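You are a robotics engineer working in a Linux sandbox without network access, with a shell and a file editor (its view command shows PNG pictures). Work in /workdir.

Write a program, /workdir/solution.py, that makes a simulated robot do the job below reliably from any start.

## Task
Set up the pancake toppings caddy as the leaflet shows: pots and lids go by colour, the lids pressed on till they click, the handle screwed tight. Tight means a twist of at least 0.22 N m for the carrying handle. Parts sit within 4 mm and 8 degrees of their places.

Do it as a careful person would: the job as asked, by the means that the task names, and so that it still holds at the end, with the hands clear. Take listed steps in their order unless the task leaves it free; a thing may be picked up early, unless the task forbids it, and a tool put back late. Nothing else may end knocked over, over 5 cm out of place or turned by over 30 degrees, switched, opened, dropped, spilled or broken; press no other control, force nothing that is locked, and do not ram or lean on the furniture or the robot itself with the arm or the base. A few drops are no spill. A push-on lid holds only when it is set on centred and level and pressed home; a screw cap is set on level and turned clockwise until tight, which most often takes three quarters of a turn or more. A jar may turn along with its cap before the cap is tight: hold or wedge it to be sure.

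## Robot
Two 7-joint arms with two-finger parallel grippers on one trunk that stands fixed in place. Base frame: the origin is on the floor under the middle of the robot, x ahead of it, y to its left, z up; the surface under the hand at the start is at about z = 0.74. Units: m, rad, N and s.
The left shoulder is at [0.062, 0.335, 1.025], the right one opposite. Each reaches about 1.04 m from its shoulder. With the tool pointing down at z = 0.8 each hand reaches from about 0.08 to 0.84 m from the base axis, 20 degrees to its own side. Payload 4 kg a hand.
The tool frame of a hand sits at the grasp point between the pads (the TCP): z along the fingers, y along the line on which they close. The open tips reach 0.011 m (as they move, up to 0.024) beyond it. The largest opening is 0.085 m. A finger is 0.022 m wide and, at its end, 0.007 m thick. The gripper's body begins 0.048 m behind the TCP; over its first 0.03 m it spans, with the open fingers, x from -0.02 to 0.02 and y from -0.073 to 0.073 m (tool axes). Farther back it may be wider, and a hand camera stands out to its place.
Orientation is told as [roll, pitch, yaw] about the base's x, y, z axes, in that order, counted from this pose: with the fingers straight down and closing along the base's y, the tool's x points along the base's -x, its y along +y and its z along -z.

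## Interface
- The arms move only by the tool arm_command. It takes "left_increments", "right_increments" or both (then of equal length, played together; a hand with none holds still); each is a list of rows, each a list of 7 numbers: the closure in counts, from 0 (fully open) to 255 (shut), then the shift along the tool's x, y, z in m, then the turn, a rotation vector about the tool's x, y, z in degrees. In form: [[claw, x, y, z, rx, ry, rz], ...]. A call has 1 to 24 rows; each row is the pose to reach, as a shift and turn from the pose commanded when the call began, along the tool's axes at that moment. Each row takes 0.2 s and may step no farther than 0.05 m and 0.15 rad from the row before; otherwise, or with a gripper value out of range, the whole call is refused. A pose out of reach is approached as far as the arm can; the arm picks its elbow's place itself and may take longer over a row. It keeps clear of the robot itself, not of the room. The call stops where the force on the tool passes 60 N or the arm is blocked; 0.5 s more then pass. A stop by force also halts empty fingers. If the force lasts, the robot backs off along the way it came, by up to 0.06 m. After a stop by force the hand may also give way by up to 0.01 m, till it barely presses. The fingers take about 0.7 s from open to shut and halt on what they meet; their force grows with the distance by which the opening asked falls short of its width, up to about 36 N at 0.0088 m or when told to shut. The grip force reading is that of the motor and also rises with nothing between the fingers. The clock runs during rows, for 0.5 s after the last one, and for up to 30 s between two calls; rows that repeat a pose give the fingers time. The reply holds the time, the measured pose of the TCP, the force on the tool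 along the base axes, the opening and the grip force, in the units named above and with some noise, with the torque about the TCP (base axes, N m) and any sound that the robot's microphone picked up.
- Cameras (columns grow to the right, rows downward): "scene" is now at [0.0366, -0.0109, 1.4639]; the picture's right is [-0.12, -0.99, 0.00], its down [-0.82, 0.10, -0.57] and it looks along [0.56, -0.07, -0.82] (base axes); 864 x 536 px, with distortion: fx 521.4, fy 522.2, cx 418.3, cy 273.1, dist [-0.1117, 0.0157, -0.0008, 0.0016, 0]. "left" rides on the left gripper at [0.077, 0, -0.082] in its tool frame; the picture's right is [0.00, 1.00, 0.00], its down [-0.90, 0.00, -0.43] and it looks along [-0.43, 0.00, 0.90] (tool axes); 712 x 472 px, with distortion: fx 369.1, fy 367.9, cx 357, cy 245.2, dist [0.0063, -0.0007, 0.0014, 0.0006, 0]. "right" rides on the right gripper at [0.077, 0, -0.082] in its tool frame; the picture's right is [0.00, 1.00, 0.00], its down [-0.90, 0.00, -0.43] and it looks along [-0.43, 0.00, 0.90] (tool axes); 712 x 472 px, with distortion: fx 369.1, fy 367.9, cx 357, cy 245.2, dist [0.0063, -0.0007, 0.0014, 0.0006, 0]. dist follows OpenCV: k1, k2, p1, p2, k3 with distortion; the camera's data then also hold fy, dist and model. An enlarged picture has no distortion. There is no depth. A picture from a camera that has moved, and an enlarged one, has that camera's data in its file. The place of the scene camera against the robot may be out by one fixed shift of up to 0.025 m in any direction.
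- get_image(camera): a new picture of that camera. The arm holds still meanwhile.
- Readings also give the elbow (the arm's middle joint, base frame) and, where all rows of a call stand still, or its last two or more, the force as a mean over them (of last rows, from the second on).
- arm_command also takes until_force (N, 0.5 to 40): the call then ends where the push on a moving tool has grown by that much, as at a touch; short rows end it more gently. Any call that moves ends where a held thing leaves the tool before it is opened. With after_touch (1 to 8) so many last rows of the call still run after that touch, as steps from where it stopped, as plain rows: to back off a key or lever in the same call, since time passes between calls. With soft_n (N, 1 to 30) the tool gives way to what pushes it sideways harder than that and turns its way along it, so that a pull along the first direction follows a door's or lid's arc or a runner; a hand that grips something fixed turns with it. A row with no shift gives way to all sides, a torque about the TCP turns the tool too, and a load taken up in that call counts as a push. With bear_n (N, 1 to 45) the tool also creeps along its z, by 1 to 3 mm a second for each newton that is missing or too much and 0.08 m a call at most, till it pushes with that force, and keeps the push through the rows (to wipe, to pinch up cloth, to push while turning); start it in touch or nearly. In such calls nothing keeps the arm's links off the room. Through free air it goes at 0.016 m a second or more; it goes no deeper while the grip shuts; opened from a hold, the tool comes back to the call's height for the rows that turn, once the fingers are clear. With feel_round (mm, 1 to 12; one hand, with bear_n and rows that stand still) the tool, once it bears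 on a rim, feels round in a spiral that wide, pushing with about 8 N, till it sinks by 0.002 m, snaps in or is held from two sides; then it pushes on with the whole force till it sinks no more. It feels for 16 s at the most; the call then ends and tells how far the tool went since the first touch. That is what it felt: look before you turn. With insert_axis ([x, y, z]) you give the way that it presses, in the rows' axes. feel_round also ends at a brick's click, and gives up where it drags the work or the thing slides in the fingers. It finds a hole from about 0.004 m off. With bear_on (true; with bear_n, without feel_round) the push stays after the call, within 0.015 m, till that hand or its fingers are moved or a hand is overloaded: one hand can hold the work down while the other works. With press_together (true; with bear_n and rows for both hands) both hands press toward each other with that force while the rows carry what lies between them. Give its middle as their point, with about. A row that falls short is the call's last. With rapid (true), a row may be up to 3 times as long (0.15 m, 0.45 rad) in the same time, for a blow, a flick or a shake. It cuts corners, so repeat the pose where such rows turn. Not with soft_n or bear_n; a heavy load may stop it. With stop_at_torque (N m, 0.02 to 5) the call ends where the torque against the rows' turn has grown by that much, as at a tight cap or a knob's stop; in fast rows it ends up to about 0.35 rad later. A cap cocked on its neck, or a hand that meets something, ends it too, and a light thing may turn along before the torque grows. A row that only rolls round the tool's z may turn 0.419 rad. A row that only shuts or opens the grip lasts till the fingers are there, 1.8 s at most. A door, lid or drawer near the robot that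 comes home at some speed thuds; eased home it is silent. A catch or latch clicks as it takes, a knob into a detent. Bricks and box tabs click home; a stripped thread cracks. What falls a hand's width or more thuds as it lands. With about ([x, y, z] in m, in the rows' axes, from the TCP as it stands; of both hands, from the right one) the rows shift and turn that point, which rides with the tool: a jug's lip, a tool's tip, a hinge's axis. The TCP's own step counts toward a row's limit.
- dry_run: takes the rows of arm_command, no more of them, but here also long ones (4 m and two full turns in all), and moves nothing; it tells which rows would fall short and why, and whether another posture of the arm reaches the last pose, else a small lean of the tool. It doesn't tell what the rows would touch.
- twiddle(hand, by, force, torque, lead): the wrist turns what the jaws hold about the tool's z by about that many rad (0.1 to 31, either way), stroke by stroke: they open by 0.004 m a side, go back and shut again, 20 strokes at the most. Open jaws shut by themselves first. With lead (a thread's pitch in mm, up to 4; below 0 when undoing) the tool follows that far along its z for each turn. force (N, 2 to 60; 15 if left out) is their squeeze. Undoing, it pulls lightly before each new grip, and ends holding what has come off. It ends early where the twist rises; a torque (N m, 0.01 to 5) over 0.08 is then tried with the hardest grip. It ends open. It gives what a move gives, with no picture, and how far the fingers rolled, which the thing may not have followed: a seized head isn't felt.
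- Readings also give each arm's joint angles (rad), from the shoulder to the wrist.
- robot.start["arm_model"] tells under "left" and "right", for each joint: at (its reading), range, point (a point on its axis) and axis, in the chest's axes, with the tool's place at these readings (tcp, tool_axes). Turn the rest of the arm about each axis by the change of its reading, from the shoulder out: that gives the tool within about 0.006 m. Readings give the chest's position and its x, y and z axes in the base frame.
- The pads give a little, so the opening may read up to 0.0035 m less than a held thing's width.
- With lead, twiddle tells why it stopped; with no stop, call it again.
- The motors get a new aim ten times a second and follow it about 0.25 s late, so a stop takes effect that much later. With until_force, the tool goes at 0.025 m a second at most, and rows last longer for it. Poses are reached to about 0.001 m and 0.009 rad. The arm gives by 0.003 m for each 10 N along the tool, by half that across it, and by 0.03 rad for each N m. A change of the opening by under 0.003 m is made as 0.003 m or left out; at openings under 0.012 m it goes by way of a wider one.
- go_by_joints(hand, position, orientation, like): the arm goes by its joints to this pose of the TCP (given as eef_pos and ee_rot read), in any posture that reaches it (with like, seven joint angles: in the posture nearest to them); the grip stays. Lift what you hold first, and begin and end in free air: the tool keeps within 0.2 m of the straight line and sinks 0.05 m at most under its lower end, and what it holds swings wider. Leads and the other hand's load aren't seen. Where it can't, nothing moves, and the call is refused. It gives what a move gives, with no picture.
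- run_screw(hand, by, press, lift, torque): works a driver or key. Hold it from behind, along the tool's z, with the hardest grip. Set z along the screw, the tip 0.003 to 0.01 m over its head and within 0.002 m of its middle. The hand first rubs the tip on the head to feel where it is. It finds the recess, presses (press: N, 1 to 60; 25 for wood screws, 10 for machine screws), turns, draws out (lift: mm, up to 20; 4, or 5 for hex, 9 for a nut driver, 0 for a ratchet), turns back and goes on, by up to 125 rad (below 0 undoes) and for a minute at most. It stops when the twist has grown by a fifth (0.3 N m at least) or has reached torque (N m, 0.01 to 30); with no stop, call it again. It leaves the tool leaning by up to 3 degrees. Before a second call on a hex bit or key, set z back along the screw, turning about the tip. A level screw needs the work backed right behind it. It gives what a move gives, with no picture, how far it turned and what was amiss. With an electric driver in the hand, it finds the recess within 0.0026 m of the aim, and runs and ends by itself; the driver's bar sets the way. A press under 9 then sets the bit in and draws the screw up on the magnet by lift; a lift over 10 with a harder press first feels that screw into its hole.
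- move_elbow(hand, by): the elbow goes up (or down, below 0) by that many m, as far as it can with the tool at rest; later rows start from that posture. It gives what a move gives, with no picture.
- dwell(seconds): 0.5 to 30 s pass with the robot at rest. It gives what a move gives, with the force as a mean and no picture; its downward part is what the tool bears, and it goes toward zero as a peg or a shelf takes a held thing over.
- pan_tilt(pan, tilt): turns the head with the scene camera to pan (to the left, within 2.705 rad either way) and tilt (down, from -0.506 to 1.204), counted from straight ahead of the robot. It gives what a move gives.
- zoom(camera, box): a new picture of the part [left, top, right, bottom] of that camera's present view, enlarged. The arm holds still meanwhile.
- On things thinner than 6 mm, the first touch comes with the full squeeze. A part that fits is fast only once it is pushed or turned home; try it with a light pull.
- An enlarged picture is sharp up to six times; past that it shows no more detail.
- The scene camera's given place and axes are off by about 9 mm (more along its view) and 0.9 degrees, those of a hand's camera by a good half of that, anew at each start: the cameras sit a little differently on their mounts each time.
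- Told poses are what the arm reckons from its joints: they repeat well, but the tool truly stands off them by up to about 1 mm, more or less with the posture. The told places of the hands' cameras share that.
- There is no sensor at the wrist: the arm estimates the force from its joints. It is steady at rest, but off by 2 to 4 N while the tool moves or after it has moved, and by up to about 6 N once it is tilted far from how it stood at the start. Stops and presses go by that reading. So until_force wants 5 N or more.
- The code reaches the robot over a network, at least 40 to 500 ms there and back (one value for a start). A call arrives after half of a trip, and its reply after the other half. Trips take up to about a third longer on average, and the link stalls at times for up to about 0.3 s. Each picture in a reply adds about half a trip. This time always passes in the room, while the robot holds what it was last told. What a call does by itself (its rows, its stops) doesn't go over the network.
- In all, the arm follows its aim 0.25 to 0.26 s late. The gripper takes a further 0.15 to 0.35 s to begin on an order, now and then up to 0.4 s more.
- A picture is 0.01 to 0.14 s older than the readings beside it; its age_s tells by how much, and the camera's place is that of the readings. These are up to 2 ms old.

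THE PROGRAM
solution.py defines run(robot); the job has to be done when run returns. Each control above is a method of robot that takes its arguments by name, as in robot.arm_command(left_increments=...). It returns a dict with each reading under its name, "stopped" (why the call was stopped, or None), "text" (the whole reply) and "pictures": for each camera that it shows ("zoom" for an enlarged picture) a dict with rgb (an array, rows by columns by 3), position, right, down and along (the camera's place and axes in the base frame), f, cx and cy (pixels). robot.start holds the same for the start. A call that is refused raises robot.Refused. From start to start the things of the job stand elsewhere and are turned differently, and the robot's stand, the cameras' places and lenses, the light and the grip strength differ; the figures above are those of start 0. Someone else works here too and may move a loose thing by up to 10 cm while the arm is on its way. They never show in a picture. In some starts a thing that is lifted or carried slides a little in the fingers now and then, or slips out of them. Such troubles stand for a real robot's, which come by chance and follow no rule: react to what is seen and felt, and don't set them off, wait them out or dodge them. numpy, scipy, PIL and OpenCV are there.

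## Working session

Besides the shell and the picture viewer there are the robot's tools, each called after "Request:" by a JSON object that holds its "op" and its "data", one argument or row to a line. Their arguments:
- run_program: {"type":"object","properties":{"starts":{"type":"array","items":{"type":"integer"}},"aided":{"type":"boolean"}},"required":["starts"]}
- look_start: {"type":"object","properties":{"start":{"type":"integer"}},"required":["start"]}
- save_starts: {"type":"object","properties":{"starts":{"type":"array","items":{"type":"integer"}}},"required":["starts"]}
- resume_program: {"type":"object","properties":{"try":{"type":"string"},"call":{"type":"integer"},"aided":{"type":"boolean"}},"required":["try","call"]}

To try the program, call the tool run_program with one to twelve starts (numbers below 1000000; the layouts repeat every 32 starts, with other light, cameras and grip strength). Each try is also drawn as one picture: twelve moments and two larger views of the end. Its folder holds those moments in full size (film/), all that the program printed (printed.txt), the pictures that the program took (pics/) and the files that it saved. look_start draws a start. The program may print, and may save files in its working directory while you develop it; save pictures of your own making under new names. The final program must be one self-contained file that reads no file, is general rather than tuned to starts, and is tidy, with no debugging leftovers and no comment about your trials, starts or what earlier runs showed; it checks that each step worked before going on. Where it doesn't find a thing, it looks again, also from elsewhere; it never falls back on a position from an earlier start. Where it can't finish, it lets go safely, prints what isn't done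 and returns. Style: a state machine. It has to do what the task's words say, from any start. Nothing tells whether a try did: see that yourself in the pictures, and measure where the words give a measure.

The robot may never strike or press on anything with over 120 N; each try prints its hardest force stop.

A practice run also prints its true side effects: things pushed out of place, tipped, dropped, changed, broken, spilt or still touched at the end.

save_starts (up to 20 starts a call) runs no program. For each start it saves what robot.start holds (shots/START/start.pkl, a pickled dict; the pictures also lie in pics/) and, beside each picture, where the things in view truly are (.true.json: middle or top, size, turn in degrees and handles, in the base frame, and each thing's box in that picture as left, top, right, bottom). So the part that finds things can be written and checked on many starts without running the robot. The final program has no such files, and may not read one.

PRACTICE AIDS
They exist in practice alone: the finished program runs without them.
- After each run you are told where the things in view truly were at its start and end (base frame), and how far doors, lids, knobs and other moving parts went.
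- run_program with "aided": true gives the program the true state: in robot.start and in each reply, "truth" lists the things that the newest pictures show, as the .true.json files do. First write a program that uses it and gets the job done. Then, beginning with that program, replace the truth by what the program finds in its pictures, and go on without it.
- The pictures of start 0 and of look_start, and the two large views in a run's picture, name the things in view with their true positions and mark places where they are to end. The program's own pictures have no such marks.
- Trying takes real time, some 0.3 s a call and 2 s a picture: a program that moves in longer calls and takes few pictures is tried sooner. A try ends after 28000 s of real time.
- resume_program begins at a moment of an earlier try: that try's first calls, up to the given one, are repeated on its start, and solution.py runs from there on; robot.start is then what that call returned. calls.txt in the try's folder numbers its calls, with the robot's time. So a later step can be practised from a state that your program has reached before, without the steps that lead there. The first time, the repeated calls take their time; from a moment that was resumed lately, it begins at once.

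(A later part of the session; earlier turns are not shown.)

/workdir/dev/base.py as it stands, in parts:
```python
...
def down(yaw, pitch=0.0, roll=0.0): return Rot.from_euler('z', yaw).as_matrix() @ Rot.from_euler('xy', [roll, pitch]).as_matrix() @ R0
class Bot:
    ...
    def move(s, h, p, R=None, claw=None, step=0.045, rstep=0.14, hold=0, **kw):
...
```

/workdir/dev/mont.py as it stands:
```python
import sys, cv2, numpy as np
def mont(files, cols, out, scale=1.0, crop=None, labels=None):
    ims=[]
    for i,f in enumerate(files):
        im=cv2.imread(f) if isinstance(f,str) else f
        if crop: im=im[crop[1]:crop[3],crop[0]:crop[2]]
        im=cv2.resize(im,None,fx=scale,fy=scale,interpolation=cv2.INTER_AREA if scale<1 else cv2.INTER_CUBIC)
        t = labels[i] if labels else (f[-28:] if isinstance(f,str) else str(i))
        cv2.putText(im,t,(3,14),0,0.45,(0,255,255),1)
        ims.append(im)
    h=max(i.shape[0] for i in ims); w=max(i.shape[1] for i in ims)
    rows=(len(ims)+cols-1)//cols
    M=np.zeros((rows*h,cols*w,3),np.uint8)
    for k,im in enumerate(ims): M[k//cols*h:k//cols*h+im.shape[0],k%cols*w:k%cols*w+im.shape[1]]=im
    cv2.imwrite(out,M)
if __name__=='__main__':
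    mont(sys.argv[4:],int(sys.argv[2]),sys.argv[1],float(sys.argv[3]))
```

View /tmp/m1.png

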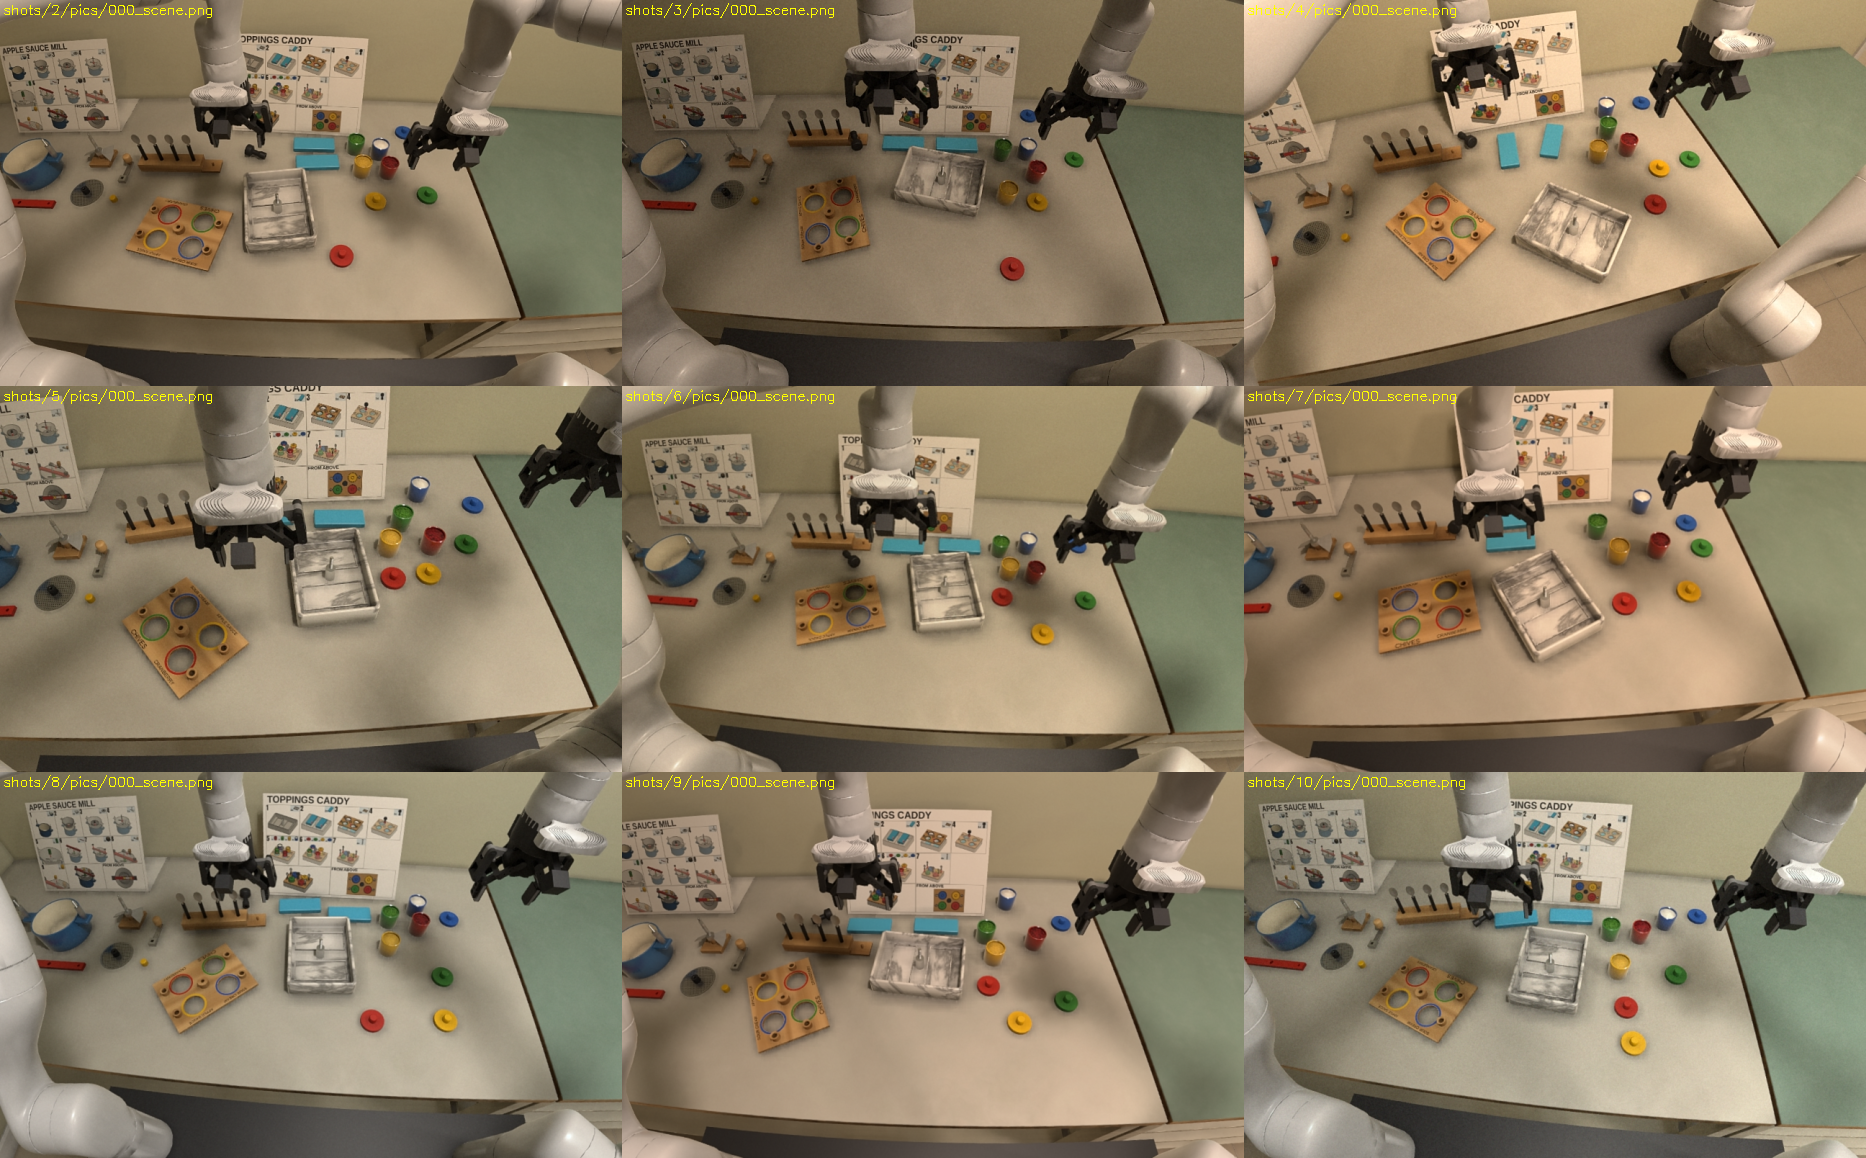

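```bash
cd /workdir; cat dev/base.py > solution.py; cat >> solution.py <<'EOF'
def proj(p, X):
    d = np.array(X) - p['position']; z = d @ p['along']
    return p['cx'] + p['f']*(d@p['right'])/z, p['cy'] + p['f']*(d@p['down'])/z
def run(robot):
    b = Bot(robot)
    r = b.move('left', [0.35, 0.55, 1.1])
    r = b.move('right', [0.35, -0.55, 1.1])
    r = robot.pan_tilt(pan=0.0, tilt=0.95)
    r = robot.get_image(camera='scene')
    def z(u,v,w=72): robot.zoom(camera='scene', box=[u-w, int(v-w*0.62), u+w, int(v+w*0.62)])
    z(400,50); z(510,50); z(400,125); z(500,135); z(275,170,90); z(440,272,110); z(310,318,110); z(590,240,110)
    # hand camera views
    for p, R in [([0.80,0.22,0.92], down(0)), ([0.74,0.25,0.95], down(0)), ([0.54,-0.046,0.90], down(0)), ([0.466,0.157,0.88], down(0)), ([0.466,0.157,0.84], down(0,-0.5))]:
        b.move('left', [b.p['left'][0], b.p['left'][1], 1.0])
        b.move('left', [p[0],p[1],1.0], R)
        r = b.move('left', p, R)
        print(r['text'])
        robot.get_image(camera='left')
EOF
```

```text
(no output)
```

Request:
{"op": "run_program", "data": {
  "starts": [0]
}}

```text
start 0: the program ran to its end; ended at 35 s after 32 calls; force stops 0; side effects: none; picture: runs/004_start0/film.png
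truly, at the start (base frame, m): marble cooler middle [0.544, -0.046, 0.783], turned 0.0 degrees; ice pack middle [0.734, 0.028, 0.748], turned -2.0 degrees; ice pack middle [0.741, -0.14, 0.748], turned -2.0 degrees; sour cream pot middle [0.73, -0.348, 0.766], turned -145.0 degrees; apple sauce pot middle [0.524, -0.201, 0.766], turned -114.0 degrees; chives pot middle [0.625, -0.26, 0.766], turned -74.0 degrees; cranberry pot middle [0.631, -0.348, 0.766], turned 116.0 degrees; caddy deck middle [0.466, 0.157, 0.754], turned 178.0 degrees; topping spoon middle [0.739, 0.376, 0.809], turned -94.0 degrees; topping spoon middle [0.736, 0.326, 0.809], turned -94.0 degrees; topping spoon middle [0.733, 0.276, 0.809], turned -94.0 degrees; topping spoon middle [0.73, 0.226, 0.809], turned -94.0 degrees; blue pot lid middle [0.723, -0.444, 0.752], turned -70.0 degrees; yellow pot lid middle [0.339, -0.32, 0.752], turned 121.0 degrees; green pot lid middle [0.552, -0.468, 0.752], turned 172.0 degrees; red pot lid middle [0.505, -0.291, 0.752], turned 77.0 degrees
truly, at the end (base frame, m): marble cooler middle [0.544, -0.046, 0.783], turned 0.0 degrees; ice pack middle [0.734, 0.028, 0.748], turned -2.0 degrees; ice pack middle [0.741, -0.14, 0.748], turned -2.0 degrees; sour cream pot middle [0.73, -0.348, 0.766], turned -145.0 degrees; apple sauce pot middle [0.524, -0.201, 0.766], turned -114.0 degrees; chives pot middle [0.625, -0.26, 0.766], turned -74.0 degrees; cranberry pot middle [0.631, -0.348, 0.766], turned 116.0 degrees; caddy deck middle [0.466, 0.157, 0.754], turned 178.0 degrees; topping spoon middle [0.739, 0.376, 0.809], turned -94.0 degrees; topping spoon middle [0.736, 0.326, 0.809], turned -94.0 degrees; topping spoon middle [0.733, 0.276, 0.809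], turned -94.0 degrees; topping spoon middle [0.73, 0.226, 0.809], turned -94.0 degrees; blue pot lid middle [0.723, -0.444, 0.752], turned -70.0 degrees; yellow pot lid middle [0.339, -0.32, 0.752], turned 121.0 degrees; green pot lid middle [0.552, -0.468, 0.752], turned 172.0 degrees; red pot lid middle [0.505, -0.291, 0.752], turned 77.0 degrees
 [[1.0, 0.0, 0.0], [0.0, 1.0, 0.0], [0.0, 0.0, 1.0]]
head pan, tilt: [0.0, 0.951]
clock: 25.4
left_eef_pos: [0.4749, 0.0013, 0.9002]
left_ee_rot: [0.0, 0.0, 0.0]
left_ft_force: [-0.4, 0.5, 0.3]
left_wrist_torque: [-0.01, -0.12, 0.01]
left_finger_gap: 0.0853
left_grip_force: 0.0
left_joint angles: [0.106, 0.979, -1.215, 1.4, 0.915, 1.379, 1.812]
left_elbow: [0.4049, 0.3029, 1.2651]
right_eef_pos: [0.3508, -0.5498, 1.0993]
right_ee_rot: [0.0, -0.002, 0.002]
right_ft_force: [0.7, 1.7, -1.2]
right_wrist_torque: [-0.16, 0.15, -0.04]
right_finger_gap: 0.0853
right_grip_force: 0.0
right_joint angles: [0.185, 0.161, 1.0, 1.58, -0.136, 1.475, -2.318]
right_elbow: [0.1329, -0.3251, 1.4392]
left joints allow a turn about the tool's z of: [1.396, -6.283]
chest position: [-0.0001, -0.0001, 1.0246]
chest axes: [[1.0, 0.0, 0.0], [0.0, 1.0, 0.0], [0.0, 0.0, 1.0]]
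head pan, tilt: [0.0, 0.951]
clock: 30.9
left_eef_pos: [0.4012, 0.2046, 0.8795]
left_ee_rot: [0.0, 0.0, 0.0]
left_ft_force: [-0.5, 0.3, 0.1]
left_wrist_torque: [-0.02, -0.01, 0.11]
left_finger_gap: 0.0853
left_grip_force: 0.0
left_joint angles: [-0.49, 0.836, -1.384, 2.0, 0.923, 1.154, 1.845]
left_elbow: [0.3269, 0.484, 1.3118]
right_eef_pos: [0.3508, -0.5499, 1.0992]
right_ee_rot: [0.0, 0.0, 0.002]
right_ft_force: [0.7, 1.2, -0.2]
right_wrist_torque: [-0.14, 0.18, -0.09]
right_finger_gap: 0.0853
right_grip_force: 0.0
right_joint angles: [0.185, 0.161, 1.0, 1.58, -0.136, 1.475, -2.318]
right_elbow: [0.1329, -0.3251, 1.4392]
left joints allow a turn about the tool's z of: [1.571, -6.283]
chest position: [-0.0001, -0.0001, 1.0246]
chest axes: [[1.0, 0.0, 0.0], [0.0, 1.0, 0.0], [0.0, 0.0, 1.0]]
head pan, tilt: [0.0, 0.951]
clock: 35.0
left_eef_pos: [0.4013, 0.2046, 0.8394]
left_ee_rot: [0.0, -0.503, 0.002]
left_ft_force: [-0.7, 0.0, 0.1]
left_wrist_torque: [0.04, -0.11, 0.23]
left_finger_gap: 0.0853
left_grip_force: 0.0
left_joint angles: [-0.197, 0.663, -1.087, 2.499, 1.785, 0.897, 0.824]
left_elbow: [0.308, 0.3881, 1.36]
right_eef_pos: [0.3506, -0.5499, 1.0994]
right_ee_rot: [0.0, -0.002, 0.002]
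right_ft_force: [1.0, 0.4, -0.6]
right_wrist_torque: [-0.01, 0.03, -0.03]
right_finger_gap: 0.0853
right_grip_force: 0.0
right_joint angles: [0.185, 0.159, 1.0, 1.58, -0.134, 1.475, -2.318]
right_elbow: [0.132, -0.325, 1.4391]
left joints allow a turn about the tool's z of: [2.269, -3.84]
chest position: [-0.0001, -0.0001, 1.0246]
chest axes: [[1.0, 0.0, 0.0], [0.0, 1.0, 0.0], [0.0, 0.0, 1.0]]
head pan, tilt: [0.0, 0.951]
```

```bash
cd /workdir; grep -vE "^(right|chest|head|left_(ft|wr|fi|gr))" runs/004_start0/printed.txt | head -50; ls runs/004_start0/pics/*.png; python3 dev/mont.py /tmp/m1.png 2 1.0 $(ls runs/004_start0/pics/*zoom.png | head -4);  python3 dev/mont.py /tmp/m2.png 2 1.0 $(ls runs/004_start0/pics/*zoom.png | tail -4); python3 dev/mont.py /tmp/m3.png 2 1.0 $(ls runs/004_start0/pics/*left.png | tail -5)
```

```text
clock: 15.9
left_eef_pos: [0.7346, 0.2671, 0.92]
left_ee_rot: [0.0, 0.0, 0.002]
left_joint angles: [-0.117, 1.203, -1.187, 0.532, 1.059, 1.703, 2.763]
left_elbow: [0.4471, 0.385, 1.1821]
left joints allow a turn about the tool's z of: [0.175, -5.934]
clock: 19.6
left_eef_pos: [0.6745, 0.2978, 0.9496]
left_ee_rot: [0.0, 0.0, 0.002]
left_joint angles: [-0.323, 1.07, -1.234, 0.906, 0.979, 1.641, 2.625]
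left_elbow: [0.404, 0.4559, 1.2321]
left joints allow a turn about the tool's z of: [0.524, -6.109]
clock: 25.4
left_eef_pos: [0.4749, 0.0013, 0.9002]
left_ee_rot: [0.0, 0.0, 0.0]
left_joint angles: [0.106, 0.979, -1.215, 1.4, 0.915, 1.379, 1.812]
left_elbow: [0.4049, 0.3029, 1.2651]
left joints allow a turn about the tool's z of: [1.396, -6.283]
clock: 30.9
left_eef_pos: [0.4012, 0.2046, 0.8795]
left_ee_rot: [0.0, 0.0, 0.0]
left_joint angles: [-0.49, 0.836, -1.384, 2.0, 0.923, 1.154, 1.845]
left_elbow: [0.3269, 0.484, 1.3118]
left joints allow a turn about the tool's z of: [1.571, -6.283]
clock: 35.0
left_eef_pos: [0.4013, 0.2046, 0.8394]
left_ee_rot: [0.0, -0.503, 0.002]
left_joint angles: [-0.197, 0.663, -1.087, 2.499, 1.785, 0.897, 0.824]
left_elbow: [0.308, 0.3881, 1.36]
left joints allow a turn about the tool's z of: [2.269, -3.84]
runs/004_start0/pics/000_left.png
runs/004_start0/pics/000_right.png
runs/004_start0/pics/000_scene.png
runs/004_start0/pics/005_scene.png
runs/004_start0/pics/006_zoom.png
runs/004_start0/pics/007_zoom.png
runs/004_start0/pics/008_zoom.png
runs/004_start0/pics/009_zoom.png
runs/004_start0/pics/010_zoom.png
runs/004_start0/pics/011_zoom.png
runs/004_start0/pics/012_zoom.png
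runs/004_start0/pics/013_zoom.png
runs/004_start0/pics/018_left.png
runs/004_start0/pics/023_left.png
runs/004_start0/pics/028_left.png
runs/004_start0/pics/033_left.png
runs/004_start0/pics/037_left.png
```

View /tmp/m1.png

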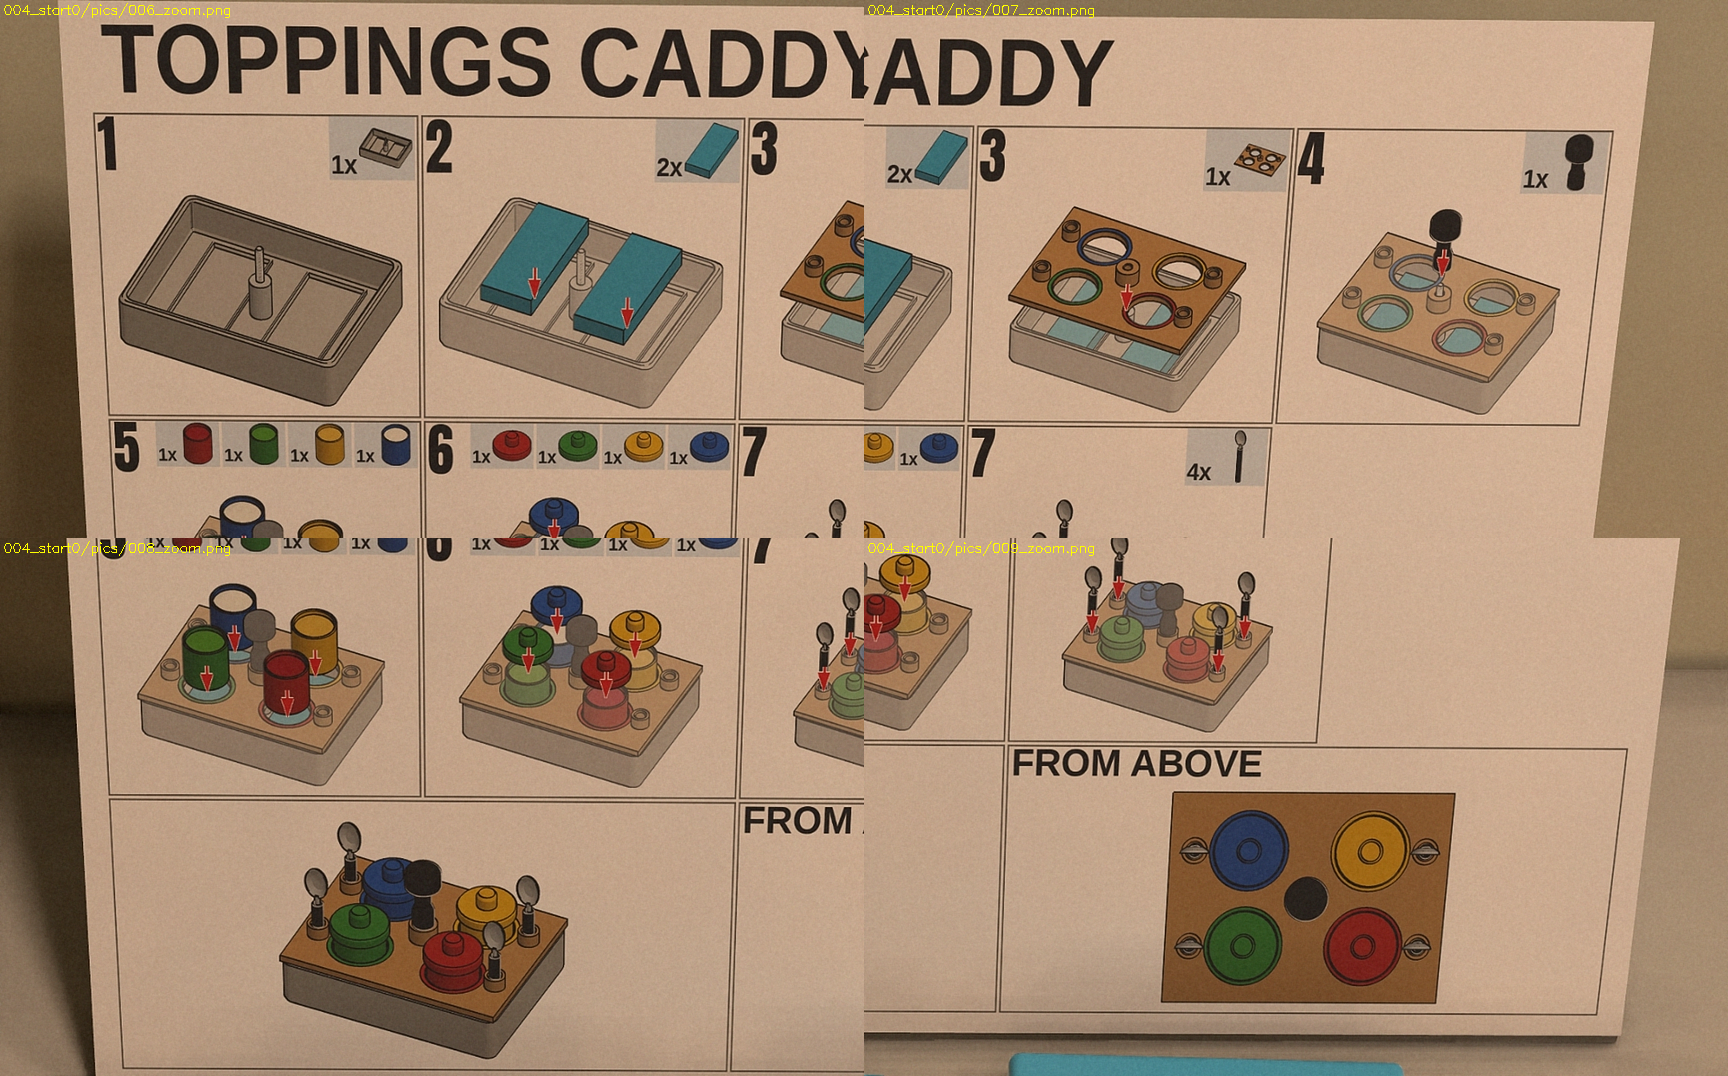

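View /tmp/m2.png

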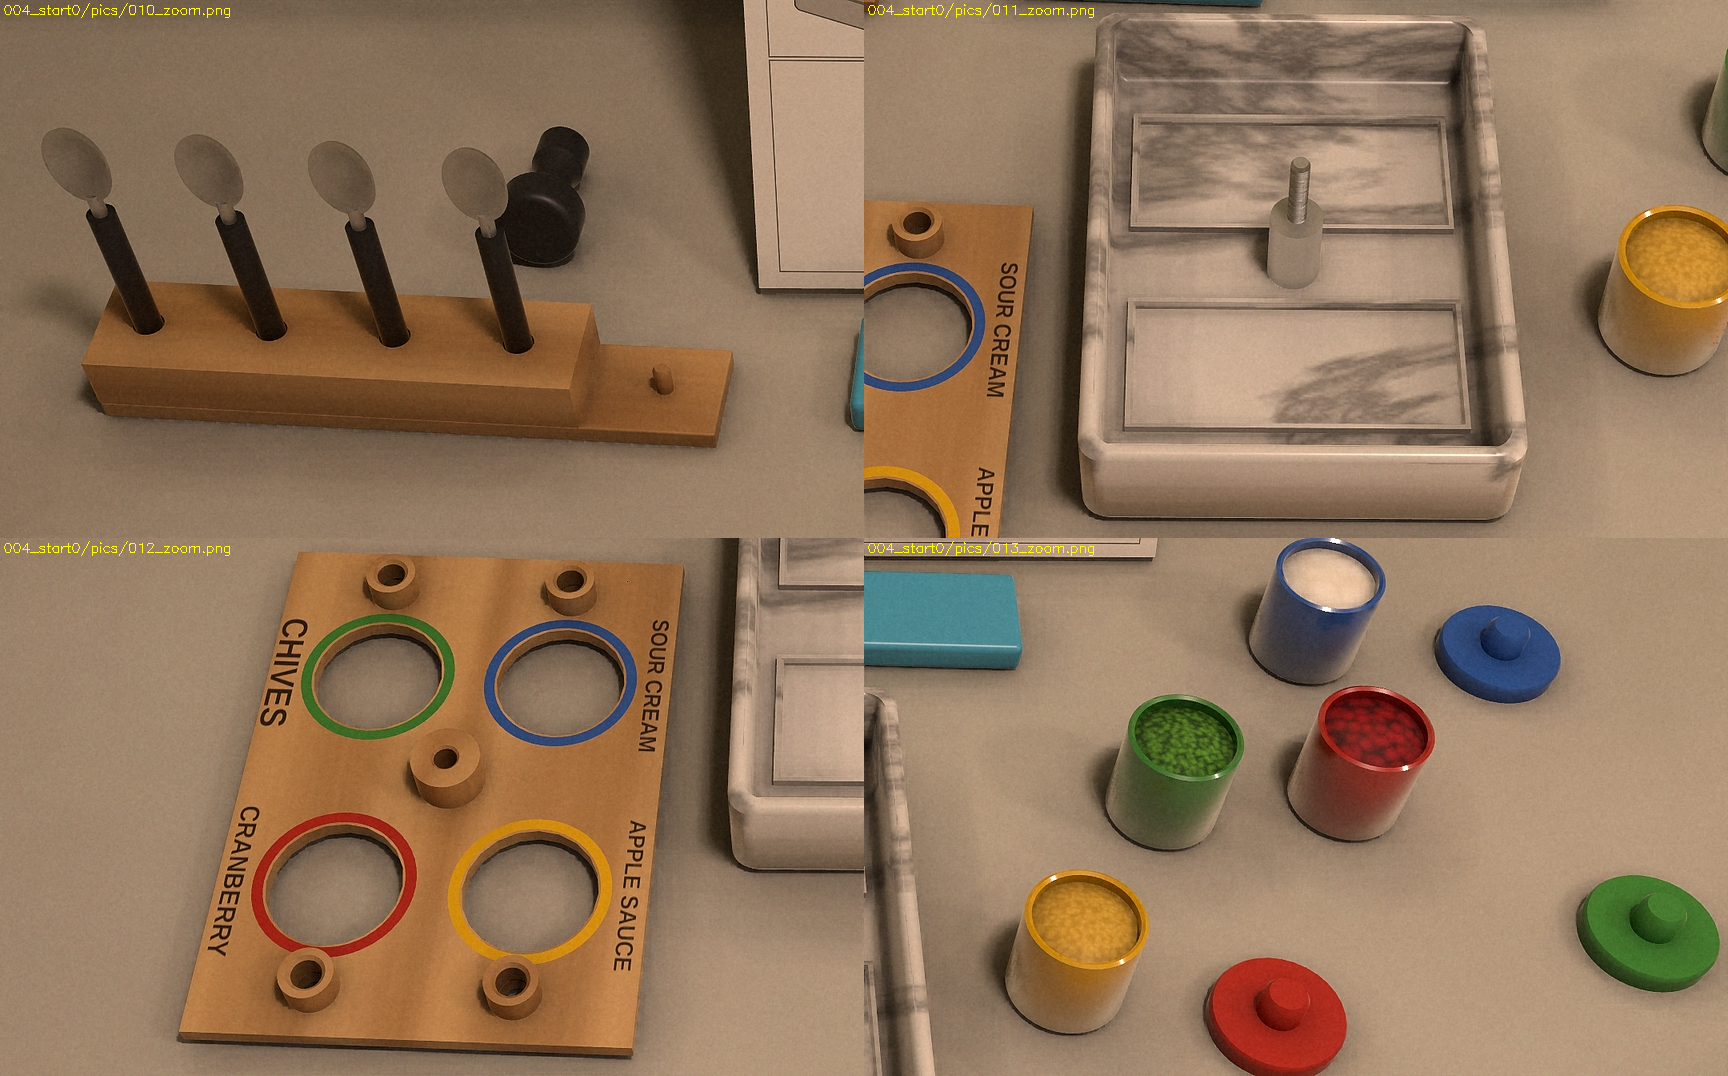

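View /tmp/m3.png

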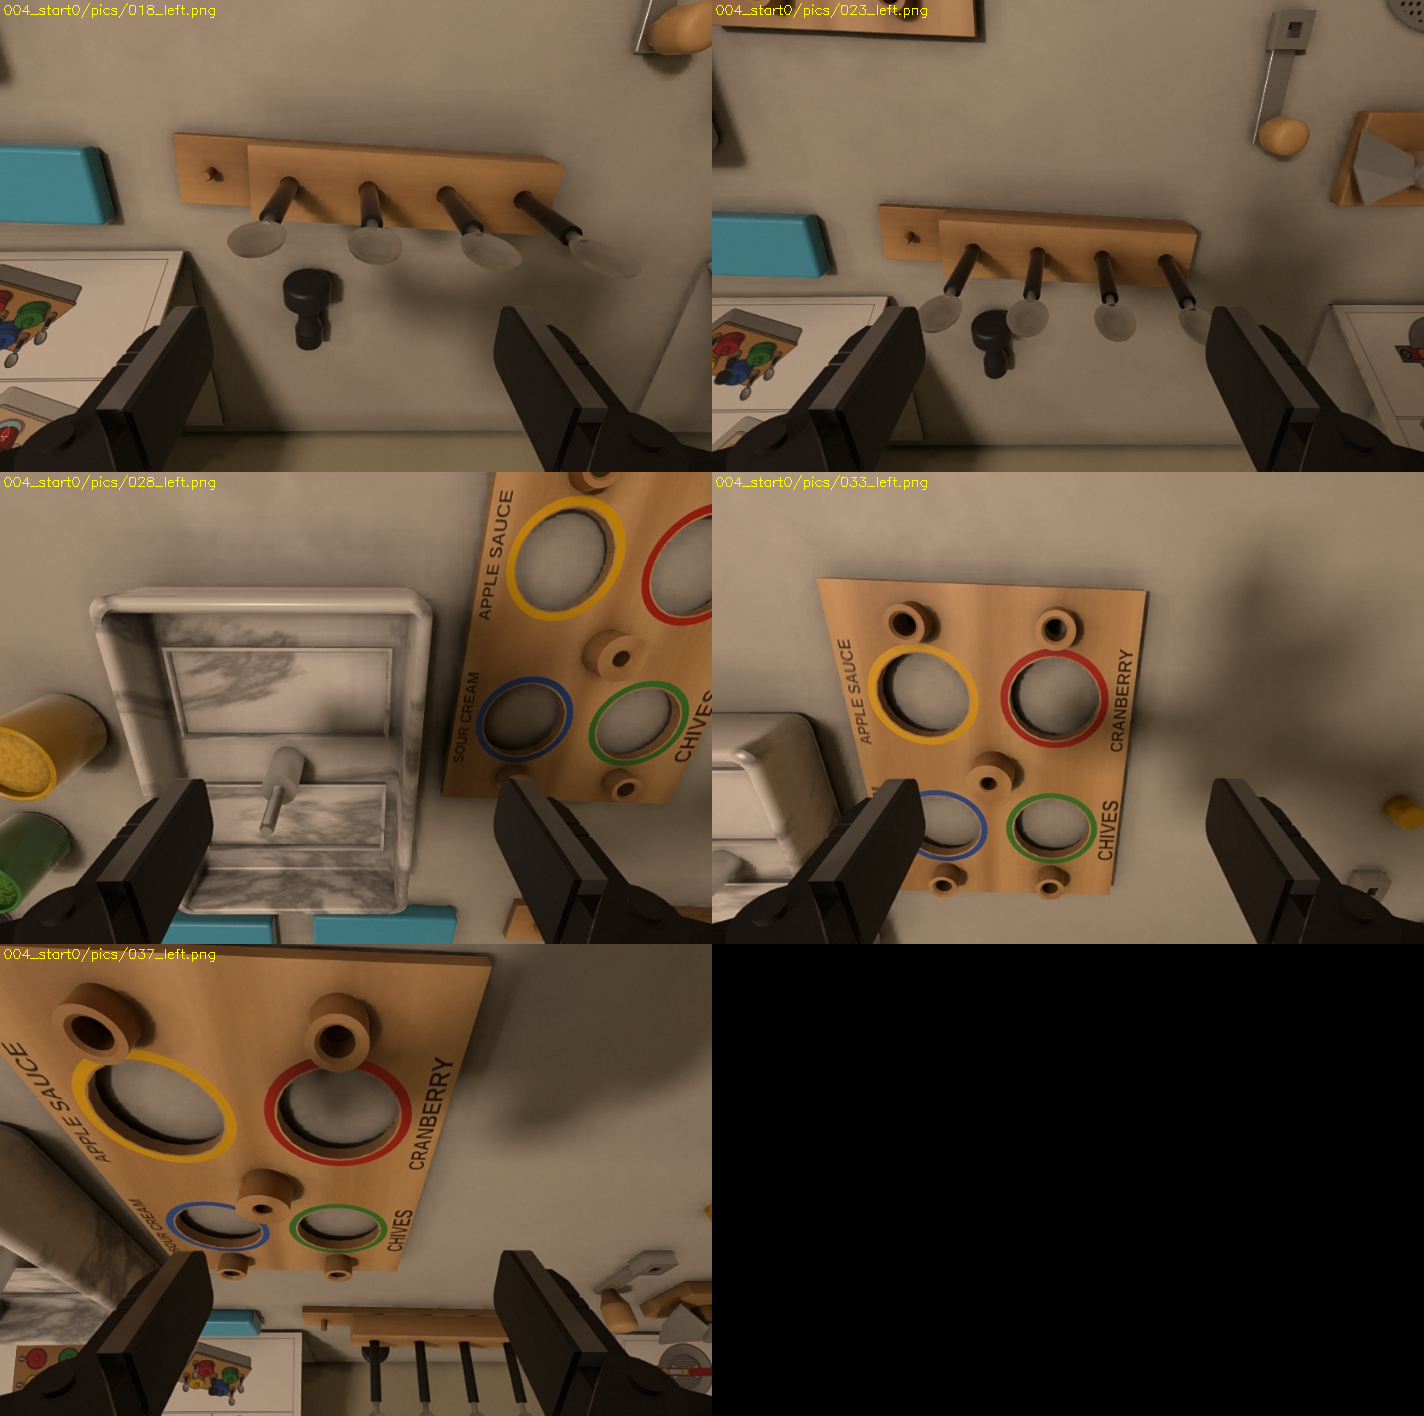

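```bash
cd /workdir; cat > dev/base.py <<'EOF'
import numpy as np, cv2, pickle
from scipy.spatial.transform import Rotation as Rot
R0 = np.diag([-1.0, 1.0, -1.0])
def rot_of(rpy): return Rot.from_euler('xyz', rpy).as_matrix() @ R0
def rpy_of(R): return [float(x) for x in Rot.from_matrix(R @ R0).as_euler('xyz')]
def down(yaw, pitch=0.0, roll=0.0): return Rot.from_euler('z', yaw).as_matrix() @ Rot.from_euler('xy', [roll, pitch]).as_matrix() @ R0
def proj(p, X):
    d = np.array(X) - p['position']; z = d @ p['along']
    return p['cx'] + p['f']*(d@p['right'])/z, p['cy'] + p['f']*(d@p['down'])/z
class Bot:
    def __init__(s, robot):
        s.r = robot; s.last = robot.start
        s.p = {h: np.array(robot.start[h+'_eef_pos']) for h in ('left','right')}
        s.R = {h: rot_of(robot.start[h+'_ee_rot']) for h in ('left','right')}
        s.claw = {'left':0,'right':0}
    def sync(s, h):
        s.p[h] = np.array(s.last[h+'_eef_pos']); s.R[h] = rot_of(s.last[h+'_ee_rot'])
    def joints(s, h, p, R, like=None):
        kw = {'like': list(like)} if like is not None else {}
        s.last = s.r.go_by_joints(hand=h, position=[float(x) for x in p], orientation=rpy_of(R), **kw); s.sync(h); return s.last
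    def move(s, h, p, R=None, claw=None, step=0.045, rstep=0.14, hold=0, **kw):
        p = np.array(p, float); R = s.R[h] if R is None else R
        if claw is not None: s.claw[h] = claw
        while True:
            d = s.R[h].T @ (p - s.p[h]); w = Rot.from_matrix(s.R[h].T @ R).as_rotvec()
            n = max(1, int(np.ceil(max(np.linalg.norm(d)/step, np.linalg.norm(w)/rstep))))
            m = min(n, 24-hold)
            rows = [[s.claw[h], *(d*i/n), *np.degrees(w*i/n)] for i in range(1, m+1)]
            rows = [[float(x) for x in r] for r in rows]
            if m == n: rows += [rows[-1]]*hold
            s.last = s.r.arm_command(**{h+'_increments': rows}, **kw)
            if s.last['stopped']:
                print('STOP', s.last['stopped']); s.sync(h)
                return s.last
            s.p[h] = s.p[h] + s.R[h] @ d*m/n; s.R[h] = s.R[h] @ Rot.from_rotvec(w*m/n).as_matrix()
            if np.linalg.norm(s.p[h]-s.last[h+'_eef_pos'])>0.006: print('SHORT', s.p[h], s.last[h+'_eef_pos']); s.sync(h); return s.last
            if m == n: return s.last
EOF
cat dev/base.py > solution.py; cat >> solution.py <<'EOF'
def run(robot):
    b = Bot(robot)
    print(robot.start['left_joint angles'], robot.start['right_joint angles'], robot.start['left_eef_pos'], robot.start['right_eef_pos'])
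    r = b.move('left', [0.30, 0.55, 1.1], down(0))
    r = b.move('right', [0.30, -0.55, 1.1], down(0))
    r = robot.pan_tilt(pan=0.0, tilt=0.95)
    r = robot.get_image(camera='scene')
    p = r['pictures']['scene']
    u,v = proj(p, [0.74,0.22,0.76]); w=130
    robot.zoom(camera='scene', box=[int(u-w), int(v-w*0.62), int(u+w), int(v+w*0.62)])
    pickle.dump(r, open('scene.pkl','wb'))
EOF
```

```text
(no output)
```

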